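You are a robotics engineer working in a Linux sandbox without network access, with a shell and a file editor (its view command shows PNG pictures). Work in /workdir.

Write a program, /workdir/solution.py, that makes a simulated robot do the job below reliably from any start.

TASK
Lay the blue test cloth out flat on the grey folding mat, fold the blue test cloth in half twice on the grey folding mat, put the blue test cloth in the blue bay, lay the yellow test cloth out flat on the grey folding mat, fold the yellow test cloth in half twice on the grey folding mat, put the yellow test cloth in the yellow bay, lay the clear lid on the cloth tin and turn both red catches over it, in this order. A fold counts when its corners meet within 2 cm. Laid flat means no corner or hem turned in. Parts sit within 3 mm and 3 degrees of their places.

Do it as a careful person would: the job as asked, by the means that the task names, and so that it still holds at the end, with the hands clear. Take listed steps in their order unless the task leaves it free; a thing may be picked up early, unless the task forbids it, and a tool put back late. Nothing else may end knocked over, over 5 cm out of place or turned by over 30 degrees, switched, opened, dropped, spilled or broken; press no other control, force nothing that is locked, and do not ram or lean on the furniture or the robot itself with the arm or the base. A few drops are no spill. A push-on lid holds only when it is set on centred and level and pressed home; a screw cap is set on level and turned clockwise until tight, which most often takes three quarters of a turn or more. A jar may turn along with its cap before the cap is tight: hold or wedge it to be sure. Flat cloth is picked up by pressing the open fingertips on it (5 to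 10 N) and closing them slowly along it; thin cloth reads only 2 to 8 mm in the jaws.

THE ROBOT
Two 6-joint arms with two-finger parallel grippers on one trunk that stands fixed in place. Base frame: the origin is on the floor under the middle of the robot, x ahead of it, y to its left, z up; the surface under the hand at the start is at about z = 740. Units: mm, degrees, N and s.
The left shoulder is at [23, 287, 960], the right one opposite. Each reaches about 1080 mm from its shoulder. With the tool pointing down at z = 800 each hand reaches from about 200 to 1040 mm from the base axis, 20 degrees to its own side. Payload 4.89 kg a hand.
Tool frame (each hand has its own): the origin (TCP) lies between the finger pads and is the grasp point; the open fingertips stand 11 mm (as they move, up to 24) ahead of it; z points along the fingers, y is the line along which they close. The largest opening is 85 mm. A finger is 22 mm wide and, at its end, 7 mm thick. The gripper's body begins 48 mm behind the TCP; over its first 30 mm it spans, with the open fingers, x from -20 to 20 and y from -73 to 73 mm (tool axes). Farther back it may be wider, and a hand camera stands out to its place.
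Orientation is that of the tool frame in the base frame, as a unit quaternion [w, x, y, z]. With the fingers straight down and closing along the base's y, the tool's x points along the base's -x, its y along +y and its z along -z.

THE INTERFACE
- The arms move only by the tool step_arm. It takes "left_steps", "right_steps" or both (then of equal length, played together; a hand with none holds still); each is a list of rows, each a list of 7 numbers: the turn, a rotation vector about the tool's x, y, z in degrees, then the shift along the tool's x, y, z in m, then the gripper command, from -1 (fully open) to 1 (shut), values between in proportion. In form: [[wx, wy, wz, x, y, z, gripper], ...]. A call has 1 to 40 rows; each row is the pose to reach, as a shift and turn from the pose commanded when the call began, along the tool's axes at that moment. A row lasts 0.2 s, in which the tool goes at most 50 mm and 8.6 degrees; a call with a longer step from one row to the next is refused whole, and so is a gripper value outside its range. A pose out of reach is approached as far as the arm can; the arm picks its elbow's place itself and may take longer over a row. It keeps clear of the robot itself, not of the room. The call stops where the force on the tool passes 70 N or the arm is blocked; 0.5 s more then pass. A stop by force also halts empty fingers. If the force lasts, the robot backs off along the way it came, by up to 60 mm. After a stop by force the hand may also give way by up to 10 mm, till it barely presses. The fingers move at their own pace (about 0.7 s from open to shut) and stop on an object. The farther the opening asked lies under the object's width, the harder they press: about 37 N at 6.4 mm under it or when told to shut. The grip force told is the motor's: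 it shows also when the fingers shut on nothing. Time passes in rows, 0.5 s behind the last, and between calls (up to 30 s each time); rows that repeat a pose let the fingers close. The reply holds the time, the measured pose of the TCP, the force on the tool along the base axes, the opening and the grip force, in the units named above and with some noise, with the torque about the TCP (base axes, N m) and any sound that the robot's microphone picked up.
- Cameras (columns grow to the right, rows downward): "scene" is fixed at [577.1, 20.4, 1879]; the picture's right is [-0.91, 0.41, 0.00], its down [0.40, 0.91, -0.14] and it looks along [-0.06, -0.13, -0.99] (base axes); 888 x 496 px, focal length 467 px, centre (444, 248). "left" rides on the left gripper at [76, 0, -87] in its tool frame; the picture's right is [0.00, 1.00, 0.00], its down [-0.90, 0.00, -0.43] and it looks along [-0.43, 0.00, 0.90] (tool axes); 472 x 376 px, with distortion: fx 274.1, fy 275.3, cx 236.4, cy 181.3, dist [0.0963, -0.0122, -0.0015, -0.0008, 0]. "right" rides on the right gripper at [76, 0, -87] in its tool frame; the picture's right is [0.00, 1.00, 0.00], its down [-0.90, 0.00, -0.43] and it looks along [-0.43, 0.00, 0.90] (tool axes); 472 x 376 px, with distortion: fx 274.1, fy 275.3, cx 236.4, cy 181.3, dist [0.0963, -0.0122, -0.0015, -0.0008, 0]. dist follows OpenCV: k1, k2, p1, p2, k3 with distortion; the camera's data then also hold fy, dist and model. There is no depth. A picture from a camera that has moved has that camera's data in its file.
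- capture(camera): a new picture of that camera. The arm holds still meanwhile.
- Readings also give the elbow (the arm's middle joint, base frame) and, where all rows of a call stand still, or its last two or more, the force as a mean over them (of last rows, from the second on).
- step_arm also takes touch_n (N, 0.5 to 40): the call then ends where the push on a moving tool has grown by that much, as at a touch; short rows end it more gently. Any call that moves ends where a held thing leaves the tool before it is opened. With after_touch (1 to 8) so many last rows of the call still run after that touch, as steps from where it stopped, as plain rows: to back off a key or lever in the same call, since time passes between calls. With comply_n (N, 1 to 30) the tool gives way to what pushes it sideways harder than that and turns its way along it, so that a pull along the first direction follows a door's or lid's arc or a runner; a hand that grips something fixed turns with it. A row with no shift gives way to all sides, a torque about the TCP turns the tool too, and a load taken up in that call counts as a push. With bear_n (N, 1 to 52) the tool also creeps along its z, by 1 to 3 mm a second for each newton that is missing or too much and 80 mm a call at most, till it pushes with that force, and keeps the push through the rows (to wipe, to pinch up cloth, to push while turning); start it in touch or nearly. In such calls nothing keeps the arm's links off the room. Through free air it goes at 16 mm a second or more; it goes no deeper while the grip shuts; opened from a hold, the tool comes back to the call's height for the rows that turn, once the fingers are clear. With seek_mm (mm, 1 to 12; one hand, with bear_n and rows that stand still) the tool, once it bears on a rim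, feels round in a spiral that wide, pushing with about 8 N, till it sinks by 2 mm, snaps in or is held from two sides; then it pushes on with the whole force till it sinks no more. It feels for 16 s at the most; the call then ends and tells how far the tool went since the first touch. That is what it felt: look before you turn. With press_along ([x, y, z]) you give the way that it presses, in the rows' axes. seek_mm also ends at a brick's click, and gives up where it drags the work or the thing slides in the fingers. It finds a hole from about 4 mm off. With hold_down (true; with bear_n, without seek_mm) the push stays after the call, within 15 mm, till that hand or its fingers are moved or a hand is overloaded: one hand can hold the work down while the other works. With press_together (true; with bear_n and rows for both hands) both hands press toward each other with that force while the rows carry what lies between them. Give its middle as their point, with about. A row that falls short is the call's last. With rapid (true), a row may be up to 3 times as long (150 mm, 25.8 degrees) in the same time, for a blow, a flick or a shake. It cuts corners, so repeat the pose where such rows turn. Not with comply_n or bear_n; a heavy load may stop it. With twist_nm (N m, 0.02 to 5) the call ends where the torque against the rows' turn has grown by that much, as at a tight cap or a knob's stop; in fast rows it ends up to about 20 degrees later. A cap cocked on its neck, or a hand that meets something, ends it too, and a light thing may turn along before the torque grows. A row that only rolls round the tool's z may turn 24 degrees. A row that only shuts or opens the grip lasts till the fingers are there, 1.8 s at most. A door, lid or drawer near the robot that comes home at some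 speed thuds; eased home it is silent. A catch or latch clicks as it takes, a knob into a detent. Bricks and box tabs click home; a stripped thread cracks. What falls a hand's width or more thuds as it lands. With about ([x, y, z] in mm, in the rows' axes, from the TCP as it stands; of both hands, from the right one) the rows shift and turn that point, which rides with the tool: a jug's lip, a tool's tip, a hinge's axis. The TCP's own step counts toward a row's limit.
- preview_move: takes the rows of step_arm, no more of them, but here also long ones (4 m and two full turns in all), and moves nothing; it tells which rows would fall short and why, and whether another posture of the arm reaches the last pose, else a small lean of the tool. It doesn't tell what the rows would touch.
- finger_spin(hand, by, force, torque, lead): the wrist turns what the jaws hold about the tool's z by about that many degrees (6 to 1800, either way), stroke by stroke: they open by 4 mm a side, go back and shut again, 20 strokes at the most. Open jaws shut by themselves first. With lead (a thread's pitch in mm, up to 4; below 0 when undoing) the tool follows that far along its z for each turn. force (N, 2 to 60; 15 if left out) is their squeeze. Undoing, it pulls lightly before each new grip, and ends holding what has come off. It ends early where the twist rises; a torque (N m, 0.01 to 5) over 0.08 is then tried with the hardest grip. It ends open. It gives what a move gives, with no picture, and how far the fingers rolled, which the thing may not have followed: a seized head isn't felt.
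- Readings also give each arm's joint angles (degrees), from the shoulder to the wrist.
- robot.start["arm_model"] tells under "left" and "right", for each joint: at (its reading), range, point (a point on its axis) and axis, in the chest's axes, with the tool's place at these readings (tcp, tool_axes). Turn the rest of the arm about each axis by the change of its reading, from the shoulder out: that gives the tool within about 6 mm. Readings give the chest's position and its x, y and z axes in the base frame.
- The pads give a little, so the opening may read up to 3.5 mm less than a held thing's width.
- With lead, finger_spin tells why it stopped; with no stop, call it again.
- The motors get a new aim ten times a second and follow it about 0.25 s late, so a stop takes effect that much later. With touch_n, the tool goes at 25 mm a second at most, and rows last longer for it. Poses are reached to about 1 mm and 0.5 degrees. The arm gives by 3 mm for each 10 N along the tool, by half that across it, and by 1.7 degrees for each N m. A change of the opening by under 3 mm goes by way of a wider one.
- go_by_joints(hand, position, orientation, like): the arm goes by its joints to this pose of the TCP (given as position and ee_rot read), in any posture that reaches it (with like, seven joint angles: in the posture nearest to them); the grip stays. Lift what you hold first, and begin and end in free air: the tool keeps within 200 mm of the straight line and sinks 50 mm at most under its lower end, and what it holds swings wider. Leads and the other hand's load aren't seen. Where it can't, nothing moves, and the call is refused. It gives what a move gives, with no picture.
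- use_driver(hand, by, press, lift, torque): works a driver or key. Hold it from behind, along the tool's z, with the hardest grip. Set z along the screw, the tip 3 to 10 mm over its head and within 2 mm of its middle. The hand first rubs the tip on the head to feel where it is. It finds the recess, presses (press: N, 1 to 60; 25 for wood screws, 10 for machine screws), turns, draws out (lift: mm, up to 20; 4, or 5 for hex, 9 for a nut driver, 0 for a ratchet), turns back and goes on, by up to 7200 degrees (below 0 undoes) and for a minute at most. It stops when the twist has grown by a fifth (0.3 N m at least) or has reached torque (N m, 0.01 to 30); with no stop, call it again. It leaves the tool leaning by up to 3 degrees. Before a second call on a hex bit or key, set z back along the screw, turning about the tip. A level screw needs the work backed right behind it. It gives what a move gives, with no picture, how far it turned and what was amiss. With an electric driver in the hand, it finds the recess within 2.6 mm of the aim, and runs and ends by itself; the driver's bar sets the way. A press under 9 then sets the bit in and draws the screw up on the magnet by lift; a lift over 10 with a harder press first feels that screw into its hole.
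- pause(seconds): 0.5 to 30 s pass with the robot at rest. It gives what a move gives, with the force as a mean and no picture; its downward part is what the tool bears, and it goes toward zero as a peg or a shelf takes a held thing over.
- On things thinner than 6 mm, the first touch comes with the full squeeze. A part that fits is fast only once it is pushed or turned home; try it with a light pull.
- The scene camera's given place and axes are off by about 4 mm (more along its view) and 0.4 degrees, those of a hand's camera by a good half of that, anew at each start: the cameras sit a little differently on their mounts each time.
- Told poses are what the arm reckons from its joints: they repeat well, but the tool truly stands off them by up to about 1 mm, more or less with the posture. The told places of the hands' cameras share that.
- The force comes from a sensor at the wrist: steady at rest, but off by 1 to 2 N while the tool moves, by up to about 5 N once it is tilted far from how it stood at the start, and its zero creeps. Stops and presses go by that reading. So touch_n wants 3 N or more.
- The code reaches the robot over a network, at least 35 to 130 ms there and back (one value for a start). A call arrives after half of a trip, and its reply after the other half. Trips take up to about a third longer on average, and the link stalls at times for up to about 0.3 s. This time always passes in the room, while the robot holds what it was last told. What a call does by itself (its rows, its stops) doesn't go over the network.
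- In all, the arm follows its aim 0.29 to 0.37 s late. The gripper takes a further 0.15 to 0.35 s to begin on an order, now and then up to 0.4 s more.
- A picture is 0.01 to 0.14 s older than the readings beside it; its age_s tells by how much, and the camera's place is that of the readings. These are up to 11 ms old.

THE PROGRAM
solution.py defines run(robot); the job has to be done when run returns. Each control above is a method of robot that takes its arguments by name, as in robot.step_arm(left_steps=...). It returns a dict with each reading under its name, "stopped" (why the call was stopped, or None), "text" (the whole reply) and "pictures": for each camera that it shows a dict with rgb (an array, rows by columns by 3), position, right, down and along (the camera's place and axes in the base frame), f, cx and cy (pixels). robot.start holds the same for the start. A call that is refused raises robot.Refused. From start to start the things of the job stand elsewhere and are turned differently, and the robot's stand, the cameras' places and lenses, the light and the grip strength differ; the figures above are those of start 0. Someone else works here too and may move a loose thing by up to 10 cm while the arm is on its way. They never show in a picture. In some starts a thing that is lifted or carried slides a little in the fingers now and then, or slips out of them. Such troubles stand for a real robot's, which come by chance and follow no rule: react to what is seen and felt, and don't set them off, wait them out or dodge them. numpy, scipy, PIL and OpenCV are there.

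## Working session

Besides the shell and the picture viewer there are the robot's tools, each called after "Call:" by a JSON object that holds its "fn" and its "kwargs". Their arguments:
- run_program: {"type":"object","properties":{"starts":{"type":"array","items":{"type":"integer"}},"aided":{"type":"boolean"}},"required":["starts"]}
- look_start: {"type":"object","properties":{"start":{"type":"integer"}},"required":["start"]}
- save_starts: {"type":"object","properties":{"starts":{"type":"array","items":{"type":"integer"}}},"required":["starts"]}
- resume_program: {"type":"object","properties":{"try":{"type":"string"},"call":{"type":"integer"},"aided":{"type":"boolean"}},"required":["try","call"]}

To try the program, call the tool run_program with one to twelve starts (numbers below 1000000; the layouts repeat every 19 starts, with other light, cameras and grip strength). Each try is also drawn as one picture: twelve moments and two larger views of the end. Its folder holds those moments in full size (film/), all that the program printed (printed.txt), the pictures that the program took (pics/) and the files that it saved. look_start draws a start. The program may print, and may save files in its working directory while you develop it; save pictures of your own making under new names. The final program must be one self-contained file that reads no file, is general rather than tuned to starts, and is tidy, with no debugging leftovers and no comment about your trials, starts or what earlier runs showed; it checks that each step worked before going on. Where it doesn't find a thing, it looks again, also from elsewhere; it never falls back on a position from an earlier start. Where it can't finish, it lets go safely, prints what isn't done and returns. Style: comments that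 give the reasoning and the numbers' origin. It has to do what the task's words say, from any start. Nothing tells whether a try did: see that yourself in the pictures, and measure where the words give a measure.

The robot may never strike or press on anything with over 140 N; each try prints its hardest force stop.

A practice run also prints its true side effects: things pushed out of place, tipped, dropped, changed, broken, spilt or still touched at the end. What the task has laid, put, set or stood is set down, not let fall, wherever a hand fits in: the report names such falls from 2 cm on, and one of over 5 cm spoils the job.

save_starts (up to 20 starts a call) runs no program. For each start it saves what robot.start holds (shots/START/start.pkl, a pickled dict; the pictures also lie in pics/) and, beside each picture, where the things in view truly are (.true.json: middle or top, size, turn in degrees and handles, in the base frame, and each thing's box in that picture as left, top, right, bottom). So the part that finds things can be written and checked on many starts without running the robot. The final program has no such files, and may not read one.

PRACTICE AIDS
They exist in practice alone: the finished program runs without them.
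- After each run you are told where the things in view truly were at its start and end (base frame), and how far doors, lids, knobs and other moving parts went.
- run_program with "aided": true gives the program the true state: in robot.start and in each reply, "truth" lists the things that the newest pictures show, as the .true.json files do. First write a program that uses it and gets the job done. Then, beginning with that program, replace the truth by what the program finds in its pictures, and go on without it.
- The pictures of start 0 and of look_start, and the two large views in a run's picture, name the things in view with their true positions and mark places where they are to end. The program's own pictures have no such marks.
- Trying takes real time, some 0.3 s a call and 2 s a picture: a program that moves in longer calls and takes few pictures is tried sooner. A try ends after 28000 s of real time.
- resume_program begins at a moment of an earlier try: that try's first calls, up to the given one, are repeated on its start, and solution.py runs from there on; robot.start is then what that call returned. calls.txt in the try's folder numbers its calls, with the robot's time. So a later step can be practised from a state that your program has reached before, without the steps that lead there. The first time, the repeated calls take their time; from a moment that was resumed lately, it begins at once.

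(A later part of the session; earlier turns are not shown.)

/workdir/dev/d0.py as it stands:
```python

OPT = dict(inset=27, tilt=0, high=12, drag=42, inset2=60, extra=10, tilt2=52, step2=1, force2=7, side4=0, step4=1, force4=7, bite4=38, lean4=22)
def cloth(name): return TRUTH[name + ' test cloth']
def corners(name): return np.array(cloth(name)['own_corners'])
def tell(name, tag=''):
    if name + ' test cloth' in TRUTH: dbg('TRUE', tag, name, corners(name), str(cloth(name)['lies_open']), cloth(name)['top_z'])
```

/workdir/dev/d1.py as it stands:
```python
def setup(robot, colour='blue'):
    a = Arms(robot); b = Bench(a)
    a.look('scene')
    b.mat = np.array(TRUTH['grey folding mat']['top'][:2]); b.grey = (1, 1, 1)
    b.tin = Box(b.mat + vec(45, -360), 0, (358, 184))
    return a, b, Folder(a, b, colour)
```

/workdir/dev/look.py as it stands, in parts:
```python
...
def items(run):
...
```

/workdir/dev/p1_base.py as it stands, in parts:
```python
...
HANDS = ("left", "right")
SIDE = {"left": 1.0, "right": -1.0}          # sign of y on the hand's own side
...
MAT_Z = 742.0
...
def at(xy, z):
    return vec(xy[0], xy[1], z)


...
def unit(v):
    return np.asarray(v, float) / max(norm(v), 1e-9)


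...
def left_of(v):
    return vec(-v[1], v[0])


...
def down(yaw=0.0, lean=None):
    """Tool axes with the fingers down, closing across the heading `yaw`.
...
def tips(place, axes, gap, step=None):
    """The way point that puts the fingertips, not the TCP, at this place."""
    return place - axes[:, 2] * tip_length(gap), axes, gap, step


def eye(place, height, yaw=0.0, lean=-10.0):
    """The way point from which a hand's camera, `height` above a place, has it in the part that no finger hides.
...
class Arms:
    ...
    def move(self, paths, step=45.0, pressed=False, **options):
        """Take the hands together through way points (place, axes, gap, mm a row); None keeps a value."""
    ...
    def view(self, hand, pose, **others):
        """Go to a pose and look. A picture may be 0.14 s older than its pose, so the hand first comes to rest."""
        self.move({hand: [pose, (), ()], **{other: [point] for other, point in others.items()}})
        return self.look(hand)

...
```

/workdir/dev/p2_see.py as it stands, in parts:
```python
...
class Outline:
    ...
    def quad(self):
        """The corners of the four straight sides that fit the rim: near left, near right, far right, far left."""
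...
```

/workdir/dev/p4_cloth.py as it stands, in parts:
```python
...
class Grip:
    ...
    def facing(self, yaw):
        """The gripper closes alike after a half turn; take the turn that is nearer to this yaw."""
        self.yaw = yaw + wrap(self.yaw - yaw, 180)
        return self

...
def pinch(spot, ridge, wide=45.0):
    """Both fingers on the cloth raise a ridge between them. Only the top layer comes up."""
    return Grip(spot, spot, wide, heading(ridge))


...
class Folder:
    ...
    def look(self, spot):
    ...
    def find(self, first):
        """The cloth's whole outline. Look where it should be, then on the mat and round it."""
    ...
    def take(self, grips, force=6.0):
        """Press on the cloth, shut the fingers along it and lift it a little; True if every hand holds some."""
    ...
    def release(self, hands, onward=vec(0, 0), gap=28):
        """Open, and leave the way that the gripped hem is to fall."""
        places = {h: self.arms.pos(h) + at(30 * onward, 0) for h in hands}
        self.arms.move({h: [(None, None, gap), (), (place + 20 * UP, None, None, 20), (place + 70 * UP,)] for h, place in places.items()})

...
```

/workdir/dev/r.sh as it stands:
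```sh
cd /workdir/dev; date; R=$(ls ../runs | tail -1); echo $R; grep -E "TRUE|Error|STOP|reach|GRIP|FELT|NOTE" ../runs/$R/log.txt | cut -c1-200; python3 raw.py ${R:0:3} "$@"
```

```bash
cd /workdir/dev; cat p2_see.py
```

```text
# Sizes and heights of the things, in mm, as measured in the hand cameras' pictures and by touch.
MAT_SIZE = (366, 476)
RIM_SIZE, RIM_Z = (350, 170), 744.0          # the grey rim under the lid's plate; it sinks into the tin
HANDLE = (60, 18)
SEATED_HANDLE_Z = 802.0                      # the handle's mid-height with the lid on the tin
KNOB_SPAN, KNOB_Z = 384.0, 804.0
KNOB_OFFSET = 3.0                            # a knob's middle lies off its pivot, toward its tongue


class Plan:
    """A picture redrawn as seen from above on the level plane z: columns run along x, rows along y."""

    def __init__(self, picture, centre, half, z=MAT_Z, mm=1.0, grey=(1.0, 1.0, 1.0)):
        self.origin, self.mm = np.asarray(centre[:2], float) - half, mm
        x, y = np.meshgrid(*[self.origin[i] + np.arange(0, 2 * half[i], mm) for i in (0, 1)])
        pixels = picture.project(np.stack([x, y, np.full_like(x, z)], -1)).astype(np.float32)
        height, width = picture.rgb.shape[:2]
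        self.seen = np.all((pixels >= 1) & (pixels <= (width - 2, height - 2)), -1)
        # A hand camera's open fingers fill the lower corners of its picture and its palm the lower rim.
        across, low = np.moveaxis((pixels - picture.matrix[:2, 2]) / picture.matrix[0, 0], -1, 0)
        self.seen &= (low < 0.62) & ((np.abs(across) < 0.32) | (low < 0.10 + 0.65 * np.maximum(0, np.abs(across) - 0.47)))
        rgb = cv2.GaussianBlur(picture.rgb.astype(np.float32), (0, 0), 0.6) * (np.mean(grey) / np.float32(grey))
        self.rgb = cv2.remap(rgb.astype(np.float32), pixels[..., 0], pixels[..., 1], cv2.INTER_LINEAR)
        self.xy = np.stack([x, y], -1)
        # Log ratios against green do not change with shade; the offset calms the noise in the dark.
        logs = np.log(self.rgb + 6)
        self.red, self.blue = logs[..., 0] - logs[..., 1], logs[..., 2] - logs[..., 1]
        self.light = logs.mean(-1)

    def places(self, pixels):
        return self.origin + np.asarray(pixels, float) * self.mm

    def sample(self, image, places):
        pixels = (np.asarray(places, float) - self.origin) / self.mm
        return ndimage.map_coordinates(image.astype(np.float32), [pixels[..., 1], pixels[..., 0]], order=1)

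    def dark_lines(self, width):
        """How much darker each place is than what lies on both sides of it, within that many mm."""
        light = np.where(self.seen, self.light, 0).astype(np.float32)
        return cv2.morphologyEx(light, cv2.MORPH_BLACKHAT, disc(width / self.mm)) * self.seen

    def cloth_colour(self, colour):
        """About 1 on that cloth and 0 or less on mat and wood.

        Against grey, (red, blue) is (-0.3, 0.35) on the blue cloth, (0.16, -0.75) on the yellow one
        and (0.2, -0.33) on wood.
        """
        if colour == "blue":
            return (self.blue - self.red) / 0.7
        return (-self.blue - 1.5 * self.red) / 0.5


def blobs(mask, least):
    """The connected parts of a mask with at least that many pixels, largest first."""
    count, labels, stats, _ = cv2.connectedComponentsWithStats(mask.astype(np.uint8))
    order = sorted(range(1, count), key=lambda i: -stats[i, cv2.CC_STAT_AREA])
    return [labels == i for i in order if stats[i, cv2.CC_STAT_AREA] >= least]


def disc(size):
    return cv2.getStructuringElement(cv2.MORPH_ELLIPSE, (int(size) | 1,) * 2)


def tidy(mask, close, open_):
    mask = cv2.morphologyEx(mask.astype(np.uint8), cv2.MORPH_OPEN, disc(open_))
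    return ndimage.binary_fill_holes(cv2.morphologyEx(mask, cv2.MORPH_CLOSE, disc(close)))


def cross(a, b):
    return a[..., 0] * b[..., 1] - a[..., 1] * b[..., 0]


class Box:
    """A level rectangle: its centre, the heading of its length, and its length and width."""

    def __init__(self, centre, yaw, size):
        self.centre, self.yaw, self.size = np.asarray(centre, float), float(yaw), np.asarray(size, float)

    def normals(self, sides):
        return way(self.yaw + 90 * sides).T

    def corners(self):
        return cv2.boxPoints((tuple(self.centre), tuple(self.size), self.yaw)).astype(float)

    def outside(self, places):
        """How far places lie beyond the sides; below 0 inside."""
        return (np.abs((places - self.centre) @ turn(UP, self.yaw)[:2, :2]) - self.size / 2).max(-1)

    def misfit(self, places, sides):
        return ((places - self.centre) * self.normals(sides)).sum(1) - self.size[sides % 2] / 2

    def trace(self, plan, image, reach, least, order):
        """Places within `reach` of the sides where the image (order 0) or its outward slope (order 1) peaks."""
        sides = np.repeat(np.arange(4), 30)
        normals = self.normals(sides)
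        along = np.tile(np.linspace(-0.46, 0.46, 30), 4) * self.size[1 - sides % 2]
        feet = self.centre + normals * self.size[sides % 2, None] / 2 + self.normals(sides + 1) * along[:, None]
        lines = feet[:, None] + normals[:, None] * np.arange(-reach, reach, 0.25)[:, None]
        profiles = ndimage.gaussian_filter1d(plan.sample(image, lines), 6, axis=1, order=order) * 4 ** order
        good = (profiles.max(1) > least) & (plan.sample(plan.seen, lines).min(1) > 0.9)
        return lines[np.arange(len(lines)), profiles.argmax(1)][good], sides[good]

    def fitted(self, places, sides):
        """The rectangle that fits the traced places best, and how many of each side's agree with it.

        A camera's scale may be off by a percent or two, so the size may give that much.
        """
        def box(values):
            return Box(values[:2], values[2], self.size * (1 + values[3] / 100))

        best = box(optimize.least_squares(lambda v: np.r_[box(v).misfit(places, sides), v[3]],
                                          [*self.centre, self.yaw, 0], loss="soft_l1").x)
        return best, np.bincount(sides[np.abs(best.misfit(places, sides)) < 3], minlength=4)


def best_box(plan, image, size, rings, yaws):
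    """Where a pattern of nested rectangles (growth in mm, weight) matches a plan's image best."""
    half = int(np.hypot(*size) / 2 / plan.mm) + 6
    best = -np.inf, None
    for yaw in yaws:
        pattern = np.zeros((2 * half + 1,) * 2, np.float32)
        for growth, weight in rings:
            ring = Box((half, half), yaw, (np.asarray(size) + growth) / plan.mm).corners()
            cv2.polylines(pattern, [np.int32(ring * 16)], True, weight, shift=4)
        score = cv2.filter2D(image.astype(np.float32), -1, pattern / np.abs(pattern).sum(), borderType=cv2.BORDER_CONSTANT)
        _, most, _, pixel = cv2.minMaxLoc(score)
        if most > best[0]:
            best = most, Box(plan.places(pixel), yaw, size)
    return best[1]


def mat_edges(picture, mat):
    """Places on the mat's edges near this guess: outward, grey gives way to wood there."""
    plan = Plan(picture, mat.centre, mat.size / 2 + 40)
    return mat.trace(plan, plan.red - plan.blue, 12, 0.02, 1)


def find_mat(picture):
    plan = Plan(picture, picture.position, vec(480, 480), mm=3)
    # Clipping keeps the strong colours of the cloths and the tin's frames from outweighing the wood.
    wood = plan.red - plan.blue
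    wood = np.clip(wood - np.median(wood[plan.seen]), -0.5, 0.5) * plan.seen
    guess = best_box(plan, wood, MAT_SIZE, ((8, 1), (-8, -1)), np.arange(-6, 6.1, 1.5))
    mat, support = guess.fitted(*mat_edges(picture, guess))
    return mat if np.sort(support)[1] >= 12 else None


def find_lid(picture, centre, half):
    """The lid on the table, by its rim: the clear plate hardly shows, and the handle may shine like the mat."""
    plan = Plan(picture, centre, half, z=RIM_Z, mm=2)
    lines = cv2.GaussianBlur(np.minimum(plan.dark_lines(14), 0.2), (0, 0), 1.2)
    guess = best_box(plan, lines, RIM_SIZE, ((0, 2), (-24, -1), (24, -1)), np.arange(-90, 90, 2.0))
    plan = Plan(picture, guess.centre, vec(220, 220), z=RIM_Z)
    lid, support = guess.fitted(*guess.trace(plan, plan.dark_lines(14), 8, 0.03, 0))
    return lid if np.sort(support)[1] >= 10 and support.sum() >= 60 else None


def block(plan, picture, mask, z, height):
    """Centre, heading, length and width of the upright block at mid-height z that has this silhouette."""
    places = plan.xy[mask]
    centre = places.mean(0)
    # Seen from the side, the block's height smears the silhouette along the line of sight.
    smear = (centre - picture.position[:2]) / (picture.position[2] - z) * height
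    spreads, axes = np.linalg.eigh(np.cov(places.T) - np.outer(smear, smear) / 12)
    return Box(centre, wrap(heading(axes[:, 1]), 180), np.sqrt(12 * np.abs(spreads[::-1])))


class Catch:
    """A catch as its knob shows it. Open, the tongue points to the mat; `sense` is the way that it turns to shut."""

    def __init__(self, knob, sense, tin_yaw):
        self.sense = sense
        self.angle = wrap(sense * (knob.yaw - tin_yaw - 90) - 45, 180) + 45
        self.pivot = knob.centre - KNOB_OFFSET * way(tin_yaw + 90 + sense * self.angle)


def find_catches(picture, grey):
    """The front and the back catch, or None."""
    plan = Plan(picture, picture.position, vec(420, 420), z=KNOB_Z, grey=grey)
    # Against grey the knobs have a red ratio near 1; wood and yellow stay under 0.3.
    knobs = [block(plan, picture, mask, KNOB_Z, 16) for mask in blobs((plan.red > 0.5) & plan.seen, 120)[:4]]
    for front in knobs:
        for back in knobs:
            span = back.centre - front.centre
            if span[0] > 0 and abs(norm(span) - KNOB_SPAN) < 15:
                return Catch(front, -1, heading(span)), Catch(back, 1, heading(span))
    return None


def find_handles(picture):
    """Black bars of the size of the lid's handle, placed as if the lid lay on the tin."""
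    plan = Plan(picture, picture.position[:2] - vec(0, 160), vec(300, 230), z=SEATED_HANDLE_Z, mm=1.0)
    bars = [block(plan, picture, mask, SEATED_HANDLE_Z, 26) for mask in blobs(tidy(plan.dark_lines(45) > 0.5, 9, 3), 500)]
    return [bar for bar in bars if 45 < bar.size[0] < 72 and bar.size[1] < 36]


def locate_handle(first, second):
    """The middle of the handle in space and its heading, from two pictures; None if they show none."""
    for one in find_handles(first):
        for two in find_handles(second):
            rays = [at(bar.centre, SEATED_HANDLE_Z) - seen.position for bar, seen in ((one, first), (two, second))]
            lengths = np.linalg.lstsq(np.c_[rays[0], -rays[1]], second.position - first.position, rcond=None)[0]
            ends = [seen.position + length * ray for seen, length, ray in zip((first, second), lengths, rays)]
            if norm(ends[0] - ends[1]) < 5 and 752 < ends[0][2] < 845:
                return (ends[0] + ends[1]) / 2, one.yaw + wrap(two.yaw - one.yaw, 180) / 2
    return None


class Corner:
    """A jutting point of an outline: its tip, the way into the cloth, its angle and its two straight edges."""

    def __init__(self, index, tip, inward, angle, edges):
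        self.index, self.tip, self.inward, self.angle, self.edges = index, tip, inward, angle, edges


class Outline:
    """The rim of a cloth as seen from above, counterclockwise, a point every 2 mm."""

    def __init__(self, plan, mask):
        pixels = max(cv2.findContours(mask.astype(np.uint8), cv2.RETR_EXTERNAL, cv2.CHAIN_APPROX_NONE)[0], key=len)[:, 0]
        points = ndimage.gaussian_filter1d(plan.places(pixels), 2.0, axis=0, mode="wrap")
        if cross(points, np.roll(points, -1, 0)).sum() < 0:
            points = points[::-1]
        ring = np.vstack([points, points[:1]])
        along = np.r_[0, np.cumsum(np.linalg.norm(np.diff(ring, axis=0), axis=1))]
        self.points = np.stack([np.interp(np.arange(0, along[-1], 2.0), along, ring[:, i]) for i in (0, 1)], -1)
        self.area = mask.sum() * plan.mm ** 2
        self.centre = plan.xy[mask].mean(0)
        self.whole = bool(plan.seen[ndimage.binary_dilation(mask, iterations=3)].all()
                          and not (mask[[0, -1]].any() or mask[:, [0, -1]].any()))
        self.corners = self.find_corners()

    def arc(self, first, last):
        return self.points[np.arange(first, last + np.sign(last - first), np.sign(last - first)) % len(self.points)]

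    def depth(self, place):
        """How far a place lies inside the rim."""
        return cv2.pointPolygonTest(self.points.astype(np.float32), tuple(map(float, place)), True)

    def nearest(self, place):
        return int(np.argmin(np.linalg.norm(self.points - place, axis=1)))

    def quad(self):
        """The corners of the four straight sides that fit the rim: near left, near right, far right, far left."""
        centre, _, yaw = cv2.minAreaRect(self.points.astype(np.float32))
        lines = []
        for side in range(4):
            outward = way(wrap(yaw, 90) + 90 + 90 * side)
            out, along = (self.points - centre) @ outward, (self.points - centre) @ left_of(outward)
            chosen = (out > 0.6 * out.max()) & (np.abs(along) < 0.8 * np.abs(along).max())
            slope, offset = np.polyfit(along[chosen], out[chosen], 1) if chosen.sum() > 5 else (0, out.max())
            lines.append((outward - np.clip(slope, -0.5, 0.5) * left_of(outward), offset))
        return np.array([centre + np.linalg.solve(*zip(lines[i], lines[(i + 1) % 4])) for i in range(4)])

    def flaws(self):
        """The quad's side lengths, how far the rim strays from each side, and how much of each corner is missing."""
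        quad = self.quad()
        ahead = np.roll(quad, -1, 0)
        strays = [max(abs(self.depth(start + share * (end - start))) for share in np.linspace(0.1, 0.9, 25)) for start, end in zip(quad, ahead)]
        return np.linalg.norm(ahead - quad, axis=1), np.array(strays), np.array([-self.depth(corner) for corner in quad])

    def angles(self, span):
        ahead, behind = (np.roll(self.points, -k, 0) - self.points for k in (span, -span))
        return np.degrees(np.arctan2(cross(ahead, behind), (ahead * behind).sum(1))) % 360

    def straight(self, index, sense):
        """How far the rim runs from a corner, one way, before it bends by more than 3 mm."""
        length = 0.0
        for count in range(8, len(self.points) // 2, 2):
            arc = self.arc(index + 3 * sense, index + count * sense)
            if np.abs(cross(arc - arc[0], unit(arc[-1] - arc[0]))).max() > 3 + 0.015 * count:
                break
            length = norm(arc[-1] - self.points[index])
        return length

    def find_corners(self):
        sharp = 0.6 * self.angles(8) + 0.4 * self.angles(16)
        corners = []
        for index in np.flatnonzero((sharp == ndimage.minimum_filter1d(sharp, 21, mode="wrap")) & (sharp < 150)):
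            ways = [unit(np.diff(self.arc(index + 3 * s, index + 15 * s)[[0, -1]], axis=0)[0]) for s in (1, -1)]
            angle = (heading(ways[1]) - heading(ways[0])) % 360
            corners.append(Corner(index, self.points[index], way(heading(ways[0]) + angle / 2), angle,
                                  [self.straight(index, s) for s in (1, -1)]))
        return corners


def find_cloth(plan, colour, allowed=True):
    """The outline of the largest patch of that colour, or None."""
    found = blobs(tidy((plan.cloth_colour(colour) > 0.45) & plan.seen & allowed, 9, 3), 5000 / plan.mm ** 2)
    return Outline(plan, found[0]) if found else None
```

```bash
cd /workdir/dev; cat p3_bench.py; cat look.py raw.py an.py u.py
```

```text
# The side wall stands 158 mm from the tin's middle and the right forearm's end 165 mm to that side of
# an upright tool, so over the tin the fingertips lean toward the wall, which swings the arm away from it.
TIN_LEAN = 9.0
LID_GRIP_Z = 774.0          # the TCP for a lid on the mat: the fingertips then stay 3 mm over its plate
WALL_Z = 787.0              # the top of the tin's walls
LID_HIGH_Z = LID_GRIP_Z + 80   # the rim then passes 10 mm over the knobs
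SEAT_RISE = 39.5            # from the mat to the lid's seat; caught on a wall it stands 3 to 8 mm higher


def lid_axes(hand, yaw):
    """The tool's axes for holding a lid whose length has this heading."""
    return down(yaw) if hand == "left" else down(yaw - 90, way(yaw - 90) * TIN_LEAN)


class Bench:
    """The mat, the tin, its lid and its catches."""

    def __init__(self, arms):
        self.arms = arms
        self.mat = None
        self.grey = None
        self.tin = None

    def parked(self, hand):
        """Beside the mat, where the hand casts no shadow on it and clears the cabinet and the wall."""
        return at(self.mat + (vec(-120, 340) if hand == "left" else vec(-60, -280)), 1020), down(), None

    def survey(self):
        """Find the mat, and on its edges the error of the right camera's mount (about 2 mm and 0.2 degrees)."""
        arms = self.arms
        for spot in ((500, -120), (620, -120), (400, -120), (500, 30), (500, -250)):
            mat = find_mat(arms.view("right", eye(at(spot, MAT_Z), 460), left=(vec(460, 330, 1080), down(), 85)))
            if mat:
                break
        else:
            raise Trouble("the mat is not in sight")
        # A mount's error turns with the hand and grows with its height, while the mat stays put.
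        views = []
        for offset, height, yaw, lean in (((0, 0), 460, 0, -10), ((0, -40), 460, -90, -5), ((0, -160), 300, -90, TIN_LEAN)):
            picture = arms.view("right", eye(at(mat.centre + offset, MAT_Z), height, yaw, lean))
            places, sides = mat_edges(picture, mat)
            views.append((picture, picture.project(np.c_[places, np.full(len(places), MAT_Z)]), sides))

        def misfits(values):
            box, mount = Box(values[:2], values[2], np.add(MAT_SIZE, values[3])), values[4:]
            edges = [box.misfit(Picture(seen.data, mount).on_plane(pixels, MAT_Z), sides) for seen, pixels, sides in views if len(sides)]
            return np.r_[np.concatenate(edges), values[3] / 1.5, mount[:3] / 1.5, mount[3:] / 0.15]

        values = optimize.least_squares(misfits, np.r_[mat.centre, mat.yaw, np.zeros(7)], loss="soft_l1").x
        self.mat, arms.mount["right"] = values[:2], values[4:]
        plan = Plan(views[0][0], self.mat - vec(0, 80), vec(160, 140), mm=4)
        self.grey = np.median(plan.rgb[plan.seen], 0)

    def see_tin(self):
        """The tin, its catches and the picture. The tin is loose, so it is looked at before each use."""
        for offset in ((45, -360), (130, -360), (-40, -360), (45, -260)):
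            picture = self.arms.view("right", eye(at(self.mat + offset, 790), 300, -90, TIN_LEAN))
            catches = find_catches(picture, self.grey)
            if catches:
                front, back = (catch.pivot for catch in catches)
                self.tin = Box((front + back) / 2, heading(back - front), (358, 184))
                return self.tin, catches, picture
        raise Trouble("the tin is not in sight")

    def see_lid(self, hand, first=None):
        """Look for the lid where it was, then beside the mat and on it."""
        spots = [self.mat + offset for offset in ((60, 320), (200, 330), (-40, 280), (0, 100), (0, -80))]
        for spot in ([] if first is None else [first]) + spots[0 if hand == "left" else 3:]:
            lid = find_lid(self.arms.view(hand, eye(at(spot, MAT_Z), 420)), spot, vec(330, 330))
            if lid:
                return lid
        raise Trouble("the lid is not in sight")

    def grip_handle(self, hand, place, yaw):
        """Grip the handle that has this heading, with the TCP at this place.

        The left hand takes it across. The right hand takes it by its ends, since then it can lean while
        the lid stays level.
        """
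        arms = self.arms
        width = HANDLE[1] if hand == "left" else HANDLE[0]
        arms.go(hand, place + 32 * UP, lid_axes(hand, yaw), min(85, width + 40))
        arms.go(hand, place, step=5, touch_n=5)
        if arms.pos(hand)[2] < place[2] + 4:
            arms.go(hand, gap=0)
            if abs(arms.gap(hand) - width) < 4:
                return True
        self.let_go(hand)
        return False

    def take_lid(self, hand, lid):
        """Pick the lid from the table, after a last look in case it was moved."""
        for _ in range(6):
            yaw = wrap(lid.yaw, 180)
            pose = eye(at(lid.centre, RIM_Z), 300, *((yaw, 0) if hand == "left" else (yaw - 90, TIN_LEAN)))
            seen = find_lid(self.arms.view(hand, pose), lid.centre, vec(280, 280)) or self.see_lid(hand, lid.centre)
            moved, lid = norm(seen.centre - lid.centre) > 15, seen
            if not moved and self.grip_handle(hand, at(lid.centre, LID_GRIP_Z), yaw + wrap(lid.yaw - yaw, 180)):
                return
        raise Trouble("the lid's handle could not be gripped")

    def set_down(self, hand, place):
        """Lower the held lid until it is borne, which is expected with the TCP at this place."""
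        if self.arms.go(hand, place + 12 * UP, step=20):
            self.arms.go(hand, place - 8 * UP, step=2.5, touch_n=5)

    def let_go(self, hand):
        self.arms.move({hand: [(None, None, 85), (self.arms.pos(hand) + 70 * UP, None, None, 25)]})

    def shift_lid(self, lid, goal):
        """The left hand lays the lid at the goal, lengthwise ahead. It carries it low, in case it slips."""
        arms = self.arms
        for _ in range(4):
            self.take_lid("left", lid)
            carry = LID_GRIP_Z + 18
            # It turns where its corners, 201 mm out, miss both the cabinet and the heaps.
            turning = at(self.mat + vec(-10, 220), carry)
            if arms.move({"left": [(at(arms.pos("left"), carry), None, None, 10), (turning, None, None, 30),
                                   (None, down()), (at(goal, carry), None, None, 30)]}):
                self.set_down("left", at(goal, LID_GRIP_Z))
            self.let_go("left")
            lid = self.see_lid("left", goal)
            if norm(lid.centre - goal) < 20 and abs(wrap(lid.yaw, 180)) < 10:
                return lid
        raise Trouble("the lid could not be moved")

    def clear_mat(self):
        """Move the lid aside if it lies on the mat."""
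        self.arms.go("right", *self.parked("right"))
        lid = self.see_lid("left")
        if lid.corners()[:, 1].min() < self.mat[1] + MAT_SIZE[1] / 2 - 3:
            self.shift_lid(lid, self.mat + vec(5, 365))
        self.arms.go("left", *self.parked("left"))

    def seat_lid(self, tin):
        """Put the lid in corner first, since its rim has only 1 mm of play.

        The tilted lid dips one corner well inside the walls and slides into the tin's corner. As it is
        levelled, the walls guide the rim like the blades of scissors, and the loose tin gives a little.
        """
        arms = self.arms
        seat = at(tin.centre, LID_GRIP_Z + SEAT_RISE)
        frame = turn(UP, tin.yaw)
        corner = frame @ vec(-178, 90, WALL_Z - seat[2])

        def pose(shift, pitch, roll, step=None):
            tilt = turn(frame[:, 1], -pitch) @ turn(frame[:, 0], -roll)
            return seat + corner + frame @ shift - tilt @ corner, tilt @ lid_axes("right", tin.yaw), None, step

        # The far end must still miss its knob, 9 mm off. Sideways, a second try allows for a slide in the fingers.
        for spare in (5, 11):
            inside, home = vec(4.5, -spare, 1.5), vec(-2.5, spare - 2, 1.5)
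            if arms.move({"right": [pose(inside + 12 * UP, 2, 3, 20), (), pose(inside, 2, 3, 4), (), pose(home, 2, 3, 3),
                                    pose(home, 2, 1.5), pose(home, 2, 0), pose(home, 1.3, 0), pose(home, 0.6, 0), pose(home, 0, 0)]}):
                arms.move({"right": [pose(home - vec(-1.5, 1, 9), 0, 0, 2)]}, touch_n=5)
            if abs(arms.gap("right") - HANDLE[0]) > 4:
                return False
            if arms.pos("right")[2] < seat[2] + 1.9:
                return True
            arms.go("right", arms.pos("right") + 14 * UP)
        self.set_down("right", seat)
        return False

    def retrieve_lid(self, goal):
        """Bring back to the mat a lid that slipped out or lies askew on the tin, at whatever height and tilt."""
        arms = self.arms
        for offset in ((45, -280), (45, -360), (20, -120), (45, -280), (45, -200)):
            found = locate_handle(*(arms.view("right", eye(at(self.mat + offset + vec(x, 0), 790), 340, -90, TIN_LEAN)) for x in (-70, 70)))
            # On the mat the handle's middle is at z = 763; 3 mm more spare the fingertips a tilted plate.
            if found and self.grip_handle("right", found[0] + (LID_GRIP_Z - 760) * UP, found[1]):
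                high = max(LID_HIGH_Z, arms.pos("right")[2] + 25)
                if arms.move({"right": [(at(arms.pos("right"), high), None, None, 15), (at(goal, high), lid_axes("right", 0), None, 35)]}):
                    self.set_down("right", at(goal, LID_GRIP_Z + 3))
                    self.let_go("right")
                    break
                self.let_go("right")
        return self.see_lid("right", goal)

    def lay_lid(self):
        """Only the left hand reaches the lid and only the right one the tin, so it changes hands on the mat."""
        arms = self.arms
        meeting = self.mat + vec(10, 0)
        arms.go("right", *self.parked("right"))
        lid = self.shift_lid(self.see_lid("left"), meeting)
        arms.go("left", *self.parked("left"))
        for _ in range(5):
            tin = self.see_tin()[0]
            self.take_lid("right", lid)
            low, beside = LID_GRIP_Z + 18, tin.centre + vec(0, 215)
            seated = arms.move({"right": [(at(arms.pos("right"), low), None, None, 10), (at(beside, low), lid_axes("right", tin.yaw), None, 30),
                                          (at(beside, LID_HIGH_Z), None, None, 25), (at(tin.centre, LID_HIGH_Z), None, None, 35)]}) and self.seat_lid(tin)
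            self.let_go("right")
            if seated:
                tin, _, picture = self.see_tin()
                if any(norm(bar.centre - tin.centre) < 4.5 for bar in find_handles(picture)):
                    return
            lid = self.retrieve_lid(meeting)
        raise Trouble("the lid does not seat")

    def turn_catch(self, catch, tin):
        """Turn a knob in a loose fork, which does not drag the tin, until it clicks at its stop."""
        arms = self.arms

        def fork(z, angle, gap, step=None):
            return tips(at(catch.pivot, z), down(tin.yaw - 90 + catch.sense * angle, vec(0, -TIN_LEAN)), gap, step)

        clicked = False
        arms.move({"right": [fork(870, catch.angle, 26), fork(822, catch.angle, 26, 25)]})
        if arms.move({"right": [fork(799, catch.angle, 26, 5)]}, touch_n=5):
            arms.move({"right": [fork(799, catch.angle, 12), ()]})
            # The knob lags the 12 mm fork by about 8 degrees.
            for angle in (97, 102, 106):
                arms.move({"right": [fork(799, angle, 12), ()]})
                clicked = "click" in arms.state["text"]
                if clicked:
                    break
            arms.move({"right": [fork(799, 92, 26), ()]})
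        arms.go("right", arms.pos("right") + 70 * UP, step=25)
        return clicked

    def turn_catches(self):
        """A catch is shut when its knob is seen along the tin and it has clicked or been driven home twice."""
        sure = [0, 0]
        for _ in range(4):
            tin, catches, _ = self.see_tin()
            todo = [index for index, catch in enumerate(catches) if catch.angle < 78 or sure[index] < 2]
            if not todo:
                return
            for index in todo:
                sure[index] += 2 if self.turn_catch(catches[index], tin) else 1
        raise Trouble("a catch does not turn")
# usage: look.py RUN tagregex [half] [s] [cols] : the capture just before each TRUE line that matches
from u import *
from an import parse
import sys,re,os
def bright(im):
    im=im.astype(np.float32); return np.clip(255*(im/np.percentile(im,98))**0.8*0.85,0,255).astype(np.uint8).copy()
def items(run):
    for d in rundirs(run):
        cs={c['n']:c for c in caps(d)}; n=None; choice=''
        for l in open(d+'/log.txt'):
            m=re.match(r'\[(\d+) .*capture',l)
            if m: n=int(m.group(1))
            if l.startswith('CHOICE'): choice=l
            if l.startswith('TRUE') and n in cs:
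                w=l.split(); c,op=parse(l)
                yield dict(start=d.split('start')[1],n=n,tag=w[1],colour=w[2],c=c,op=op,cap=cs[n],choice=choice,dir=d)
def view(it,half=170,s=1.2,label=''):
    return bright(clothview(it['cap'],it['colour'],half=half,s=s,label=f"{it['start']}{it['colour'][0]} {it['n']} {it['tag']} {it['op']} "+label))
def rawview(it): 
    im=bright(it['cap']['pic']['rgb'][:,:,::-1]); cv2.putText(im,f"{it['start']}{it['colour'][0]} {it['n']} {it['tag']}",(4,14),0,.5,(0,0,255),1)
    for k,p in enumerate(project(it['cap']['pic'],it['c'])): cv2.circle(im,tuple(map(int,p)),2,(0,0,255),-1); cv2.putText(im,str(k),tuple(map(int,p)),0,.4,(255,255,255))
    return im
def save(ims,n): cv2.imwrite('v/s.jpg',tile(ims,n),[1,85]); print(len(ims))
import sys,os
from u import *
ims=[]; sel=[int(x) for x in sys.argv[2:]]; Z=float(os.environ.get('Z',1))
for d in rundirs(sys.argv[1]):
    for c in caps(d):
        if (sel and c['n'] not in sel) or (c['camera']=='scene' and not sel): continue
        im=c['pic']['rgb'][:,:,::-1].astype(np.float32); im=np.clip(255*(im/np.percentile(im,98))**0.75*0.85,0,255).astype(np.uint8).copy()
        if Z>1:
            h,w=im.shape[:2]; cy=int(os.environ.get('CY',200)); im=cv2.resize(im[cy-int(h/Z/2):cy+int(h/Z/2),int(w/2-w/Z/2):int(w/2+w/Z/2)],(w,h),interpolation=cv2.INTER_CUBIC)
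        cv2.putText(im,str(c['n'])+c['camera'],(4,14),0,.5,(0,0,255),1); ims.append(im)
cv2.imwrite('v/s.jpg',tile(ims,3),[1,88])
import glob,re,ast,sys,numpy as np
from u import rundirs
def parse(l):
    c=np.array(ast.literal_eval(l[l.index('[['):l.index(']]')+2])); return c,float(l.split()[-2])
def pairs(c):
    best=min(([(0,1),(2,3)],[(0,3),(1,2)]),key=lambda p:sum(np.linalg.norm(c[a]-c[b]) for a,b in p))
    best=sorted(best,key=lambda p:c[p[0],0])
    return '/'.join(f"{np.linalg.norm(c[a,:2]-c[b,:2]):.0f}:{np.linalg.norm(c[a]-c[b]):.0f}" for a,b in best)
def four(c):
    d=c[:,None]-c[None]; return f"{np.linalg.norm(d[...,:2],axis=-1).max():.0f}:{np.linalg.norm(d,axis=-1).max():.0f}"
if __name__=='__main__':
  keys=sys.argv[2:]
  for d in rundirs(sys.argv[1]):
    s=''; kw={}
    for l in open(d+'/log.txt'):
        w=l.split()
        if not w: continue
        if l.startswith('TRUE'):
            c,op=parse(l)
            if w[1]=='it0': s+='\n'+d.split('start')[1]+w[2][0]+' '
            elif w[1].startswith('it'): s+=f"{op*100:.0f} "; last=c
            elif w[1]=='smooth': s+=f"~{op*100:.0f} "; last=c
            elif w[1]=='fold1': s+=f"\n     z{[int(z-742) for z in last[:,2]]} F1 {pairs(c)} "
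            elif w[1] in('fold2','bay'): s+=f"{w[1]} {four(c)} "
            if w[1]=='bay': s+=' '.join(k+'='+kw[k] for k in keys)
        elif l.startswith('KW'): kw=dict(x.split('=') for x in w[1:])
        elif l.startswith('CHOICE'):
            k=dict(x.split('=') for x in w[2:]); s+= 'B' if w[1]=='points' else w[1][0]+k['inset']+'t'+k['tilt']; s+='>'
        elif l.startswith('GRIP') and min(map(float,w[1:]))<=1: s+='!'
        elif l.startswith('GRIP') and max(map(float,w[1:]))>5: s+='#'
        elif l.startswith('BEHIND'): s+=f"b{float(w[1]):.0f} "
        elif 'STOP' in l and 'touch_n' not in l: s+='(stop)' if 'limit' in l else '(slip)'
        elif 'out of reach' in l: s+='(reach)'
        elif 'Error' in l or 'Trouble' in l: s+=l.strip()[:80]
    print(s[1:] if s[:1]=='\n' else s)
import cv2,numpy as np,pickle,json
def project(p,P):
    P=np.asarray(P,float); d=P-np.asarray(p['position'])
    z=d@np.asarray(p['along']); x=d@np.asarray(p['right'])/z; y=d@np.asarray(p['down'])/z
    if 'dist' in p:
        k1,k2,p1,p2,k3=p['dist']; r2=np.minimum(x*x+y*y,3); g=1+k1*r2+k2*r2*r2+k3*r2**3
        x,y=x*g+2*p1*x*y+p2*(r2+2*x*x),y*g+p1*(r2+2*y*y)+2*p2*x*y
    u=p['cx']+p['f']*x; v=p['cy']+p.get('fy',p['f'])*y
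    return np.stack([np.where(z>0,u,-1e4),np.where(z>0,v,-1e4)],-1)
def ortho(p,x0,x1,y0,y1,z,s=1.0,grid=0):
    xs=np.arange(x1,x0,-s); ys=np.arange(y1,y0,-s)
    X,Y=np.meshgrid(xs,ys,indexing='ij')
    uv=project(p,np.stack([X,Y,np.full_like(X,z,dtype=float)],-1)).astype(np.float32)
    im=cv2.remap(np.ascontiguousarray(p['rgb'][:,:,::-1]),uv[...,0],uv[...,1],cv2.INTER_CUBIC)
    if grid:
        for x in range(int(np.ceil(x0/grid))*grid,int(x1),grid):
            r=int((x1-x)/s); cv2.line(im,(0,r),(12,r),(0,0,255)); cv2.putText(im,str(x),(14,r+4),0,.4,(0,255,255))
            for y in range(int(np.ceil(y0/grid))*grid,int(y1),grid):
                c=int((y1-y)/s); cv2.circle(im,(c,r),1,(0,0,255),-1)
        for y in range(int(np.ceil(y0/grid))*grid,int(y1),grid):
            c=int((y1-y)/s); cv2.line(im,(c,0),(c,12),(0,0,255)); cv2.putText(im,str(y),(c-12,24),0,.4,(0,255,255))
    return im
def loadpic(path):
    p=json.load(open(path[:-4]+'.json')); p['rgb']=cv2.imread(path)[:,:,::-1].copy(); return p
def tile(ims,n):
    h=max(i.shape[0] for i in ims); w=max(i.shape[1] for i in ims)
    ims=[cv2.copyMakeBorder(i,0,h-i.shape[0],0,w-i.shape[1],0) for i in ims]
    while len(ims)%n: ims.append(ims[0]*0)
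    return np.vstack([np.hstack(ims[j:j+n]) for j in range(0,len(ims),n)])
import glob
def caps(d):
    out=[]
    with open(d+'/caps.pkl','rb') as f:
        while True:
            try: c=pickle.load(f)
            except EOFError: break
            c['pic']['rgb']=cv2.imdecode(c['pic']['png'],1); out.append(c)
    return out
def rundirs(pat): return sorted(glob.glob(f"/workdir/runs/{pat}"+("" if "start" in pat else "*")),key=lambda s:(s.split('/')[-1][:3],int(s.split('start')[-1].split('_')[0])))
def clothview(c,name=None,half=190,s=1.3,label='',z=745):
    ts=[t for n,t in c['truth'].items() if 'test cloth' in n and (name is None or name in n)]
    if not ts: return np.zeros((10,10,3),np.uint8)
    t=min(ts,key=lambda t:t['centre'][0])
    x,y,_=t['centre']
    im=ortho(c['pic'],x-half,x+half,y-half,y+half,z,s)
    for k,o in enumerate(t['own_corners']):
        q=(int((y+half-o[1])/s),int((x+half-o[0])/s)); cv2.circle(im,q,2,(0,0,255),-1); cv2.putText(im,f'{k}:{int(o[2]-742)}',q,0,.4,(255,255,255))
    cv2.putText(im,label,(4,14),0,.5,(0,0,255),1)
    return im
```

```bash
cd /workdir; ls runs | tail -20; cat shots/0/*/*scene*.true.json 2>/dev/null | head -150 || true; ls shots/0 shots/0/*; ls runs/041_start11
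```

```text
040_start5
040_start6
040_start7
040_start8
040_start9
041_start0
041_start10
041_start11
041_start12
041_start13
041_start14
041_start15
041_start16
041_start18
041_start2
041_start7
041_start9
042_start11
043_start11
044_start11
{"time_s": 0.0, "things": [{"name": "blue test cloth", "centre": [859.0, 57.0, 754.0], "corners": [[976.0, 97.0, 756.0], [819.0, 130.0, 745.0], [733.0, 14.0, 741.0], [923.0, -62.0, 755.0]], "top_z": 786.0, "own_corners": [[763.0, 61.0, 741.0], [733.0, 14.0, 741.0], [908.0, -65.0, 764.0], [946.0, 132.0, 745.0]], "lies_open": 0.4, "box": [289, 339, 386, 424]}, {"name": "grey folding mat", "top": [545.0, -82.0, 742.0], "size": [476.0, 366.0], "yaw": -90.0}, {"name": "blue bay", "top": [500.0, -442.0, 744.0], "size": [174.0, 174.0], "yaw": -90.0}, {"name": "yellow test cloth", "centre": [867.0, -191.0, 761.0], "corners": [[967.0, -228.0, 741.0], [828.0, -100.0, 755.0], [794.0, -163.0, 741.0], [908.0, -307.0, 741.0]], "top_z": 801.0, "own_corners": [[837.0, -119.0, 756.0], [829.0, -224.0, 741.0], [920.0, -296.0, 741.0], [948.0, -167.0, 741.0]], "lies_open": 0.27, "box": [253, 246, 336, 312]}, {"name": "yellow bay", "top": [680.0, -442.0, 744.0], "size": [174.0, 174.0], "yaw": -90.0}, {"name": "clear tin lid", "centre": [659.0, 292.0, 757.0], "size": [184.0, 358.0, 34.0], "yaw": 89.0, "tilt": 0, "foot_top_z": [740.0, 774.0], "box": [373, 393, 546, 496]}, {"name": "front turn catch", "centre": [398.0, -438.0, 800.0], "handles": [[398.0, -442.0, 804.0]], "moves": "turns", "axis": [0.0, 0.0, -1.0], "pivot": [398.0, -442.0, 792.0], "now": -0.0, "shut_open": [0.0, 90.0], "box": [432, 105, 442, 123]}, {"name": "cloth tin", "centre": [590.0, -442.0, 765.0], "size": [184.0, 402.0, 51.0], "yaw": -90.0, "tilt": 0, "foot_top_z": [740.0, 791.0], "box":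 [282, 83, 446, 210]}, {"name": "back turn catch", "centre": [782.0, -438.0, 800.0], "handles": [[782.0, -442.0, 804.0]], "moves": "turns", "axis": [0.0, 0.0, 1.0], "pivot": [782.0, -442.0, 792.0], "now": 0.0, "shut_open": [0.0, 90.0], "box": [284, 166, 296, 184]}]}shots/0/start.pkl

shots/0:
pics
start.pkl

shots/0/pics:
000_left.json
000_left.png
000_left.true.json
000_right.json
000_right.png
000_right.true.json
000_scene.json
000_scene.png
000_scene.true.json
calls.txt
caps.pkl
film
film.png
log.txt
pics
printed.txt
solution.py
```

```bash
cd /workdir/dev; cat > g1.py <<'EOF'
def run(robot):
    a, b, f = setup(robot)
    o = f.find(f.middle); q = o.quad(); tell('blue', 'fold1')
    M, N = (q[0] + q[3]) / 2, (q[1] + q[2]) / 2
    across = unit(M - N); along = -left_of(across)
    grips = {'left': pinch(M - 10 * across, across).facing(-90), 'right': pinch(N + 10 * across, across).facing(90)}
    for h, g in grips.items(): g.lean = -SIDE[h] * across * 8
    ok = f.take(grips); a.look('right'); a.look('left'); tell('blue', 'took')
    def pose(h, d, z, tilt=0, step=None):
        g = grips[h]
        return tips(at(g.end + d * along, MAT_Z + z), down(g.yaw, g.lean - along * tilt), 0, step)
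    a.move({h: [pose(h, 0, 70, 0, 20), ()] for h in HANDS}); a.look('right'); tell('blue', 'z70')
    a.move({h: [pose(h, 0, 155, 0, 20), ()] for h in HANDS}); a.look('right'); a.look('left'); tell('blue', 'z155')
    a.move({h: [pose(h, 102, 32, 20, 25), pose(h, 152 - 20, 14, 25, 18), ()] for h in HANDS}); a.look('right'); tell('blue', 'laid')
    f.release(HANDS, along, 24)
    o = f.find(f.middle); tell('blue', 'fold2')
    a.view('right', eye(at(o.centre, MAT_Z), 220, 90, 25)); a.view('right', eye(at(o.centre, MAT_Z), 220, 0, 15))
EOF
./mk.sh p1_base.py p2_see.py p3_bench.py p4_cloth.py d0.py d1.py g1.py
```

```text
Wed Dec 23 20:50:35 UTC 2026
```

Call:
{"fn": "resume_program", "kwargs": {"try": "041_start11", "call": 47, "aided": true}}

```text
start 11: the program ran to its end; ended at 133 s after 23 calls; force stops 0; side effects: none; picture: runs/045_start11/film.png
truly, at the start (base frame, mm): blue test cloth middle [909.0, 57.0, 754.0], its own corners [[813.0, 61.0, 741.0], [783.0, 14.0, 741.0], [958.0, -65.0, 764.0], [996.0, 132.0, 745.0]], 40% lying open; grey folding mat top [595.0, -82.0, 742.0], turned -90.0 degrees; blue bay top [550.0, -442.0, 744.0], turned -90.0 degrees; yellow test cloth middle [959.0, -198.0, 755.0], its own corners [[952.0, -151.0, 741.0], [881.0, -191.0, 759.0], [962.0, -324.0, 741.0], [1038.0, -199.0, 741.0]], 27% lying open; yellow bay top [730.0, -442.0, 744.0], turned -90.0 degrees; clear tin lid middle [708.0, 286.0, 757.0], turned 98.0 degrees; cloth tin middle [640.0, -442.0, 765.0], turned -90.0 degrees; front turn catch middle [448.0, -438.0, 800.0], turned to -0.0 degrees (shut 0.0, open 90.0); back turn catch middle [832.0, -438.0, 800.0], turned to 0.0 degrees (shut 0.0, open 90.0)
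truly, at the end (base frame, mm): blue test cloth middle [642.0, -10.0, 756.0], its own corners [[538.0, 19.0, 743.0], [609.0, -86.0, 743.0], [623.0, -99.0, 743.0], [633.0, -16.0, 742.0]], 32% lying open; grey folding mat top [595.0, -82.0, 742.0], turned -90.0 degrees; blue bay top [550.0, -442.0, 744.0], turned -90.0 degrees; yellow test cloth middle [959.0, -198.0, 755.0], its own corners [[952.0, -151.0, 741.0], [881.0, -191.0, 759.0], [962.0, -324.0, 741.0], [1038.0, -199.0, 741.0]], 27% lying open; yellow bay top [730.0, -442.0, 744.0], turned -90.0 degrees; clear tin lid middle [708.0, 286.0, 757.0], turned 98.0 degrees
truly, parts that move: front turn catch turns from 0 (shut) to 90 (open) degrees: -0 at the start, -0 to -0 on the way, -0 at the end; back turn catch turns from 0 (shut) to 90 (open) degrees: 0 at the start, 0 to 0 on the way, 0 at the end
```

```bash
cd /workdir/dev; ./r.sh
```

```text
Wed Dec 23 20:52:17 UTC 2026
045_start11
TRUE fold1 blue [[444.0, -95.0, 743.0], [447.0, -98.0, 743.0], [719.0, -97.0, 746.0], [718.0, -96.0, 743.0]] 0.53 758.0
FELT 3.6 6.5
GRIP 1.5 1.9
TRUE took blue [[455.0, -95.0, 743.0], [466.0, -101.0, 743.0], [696.0, -98.0, 744.0], [707.0, -93.0, 743.0]] 0.46 779.0
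TRUE z70 blue [[471.0, -83.0, 743.0], [493.0, -101.0, 743.0], [667.0, -99.0, 743.0], [691.0, -85.0, 743.0]] 0.4 827.0
TRUE z155 blue [[525.0, 18.0, 743.0], [578.0, -87.0, 779.0], [597.0, -97.0, 778.0], [634.0, -18.0, 743.0]] 0.17 912.0
TRUE laid blue [[538.0, 19.0, 743.0], [610.0, -86.0, 743.0], [623.0, -99.0, 743.0], [633.0, -16.0, 742.0]] 0.31 778.0
TRUE fold2 blue [[538.0, 19.0, 743.0], [609.0, -86.0, 743.0], [623.0, -99.0, 743.0], [633.0, -16.0, 742.0]] 0.32 778.0
```

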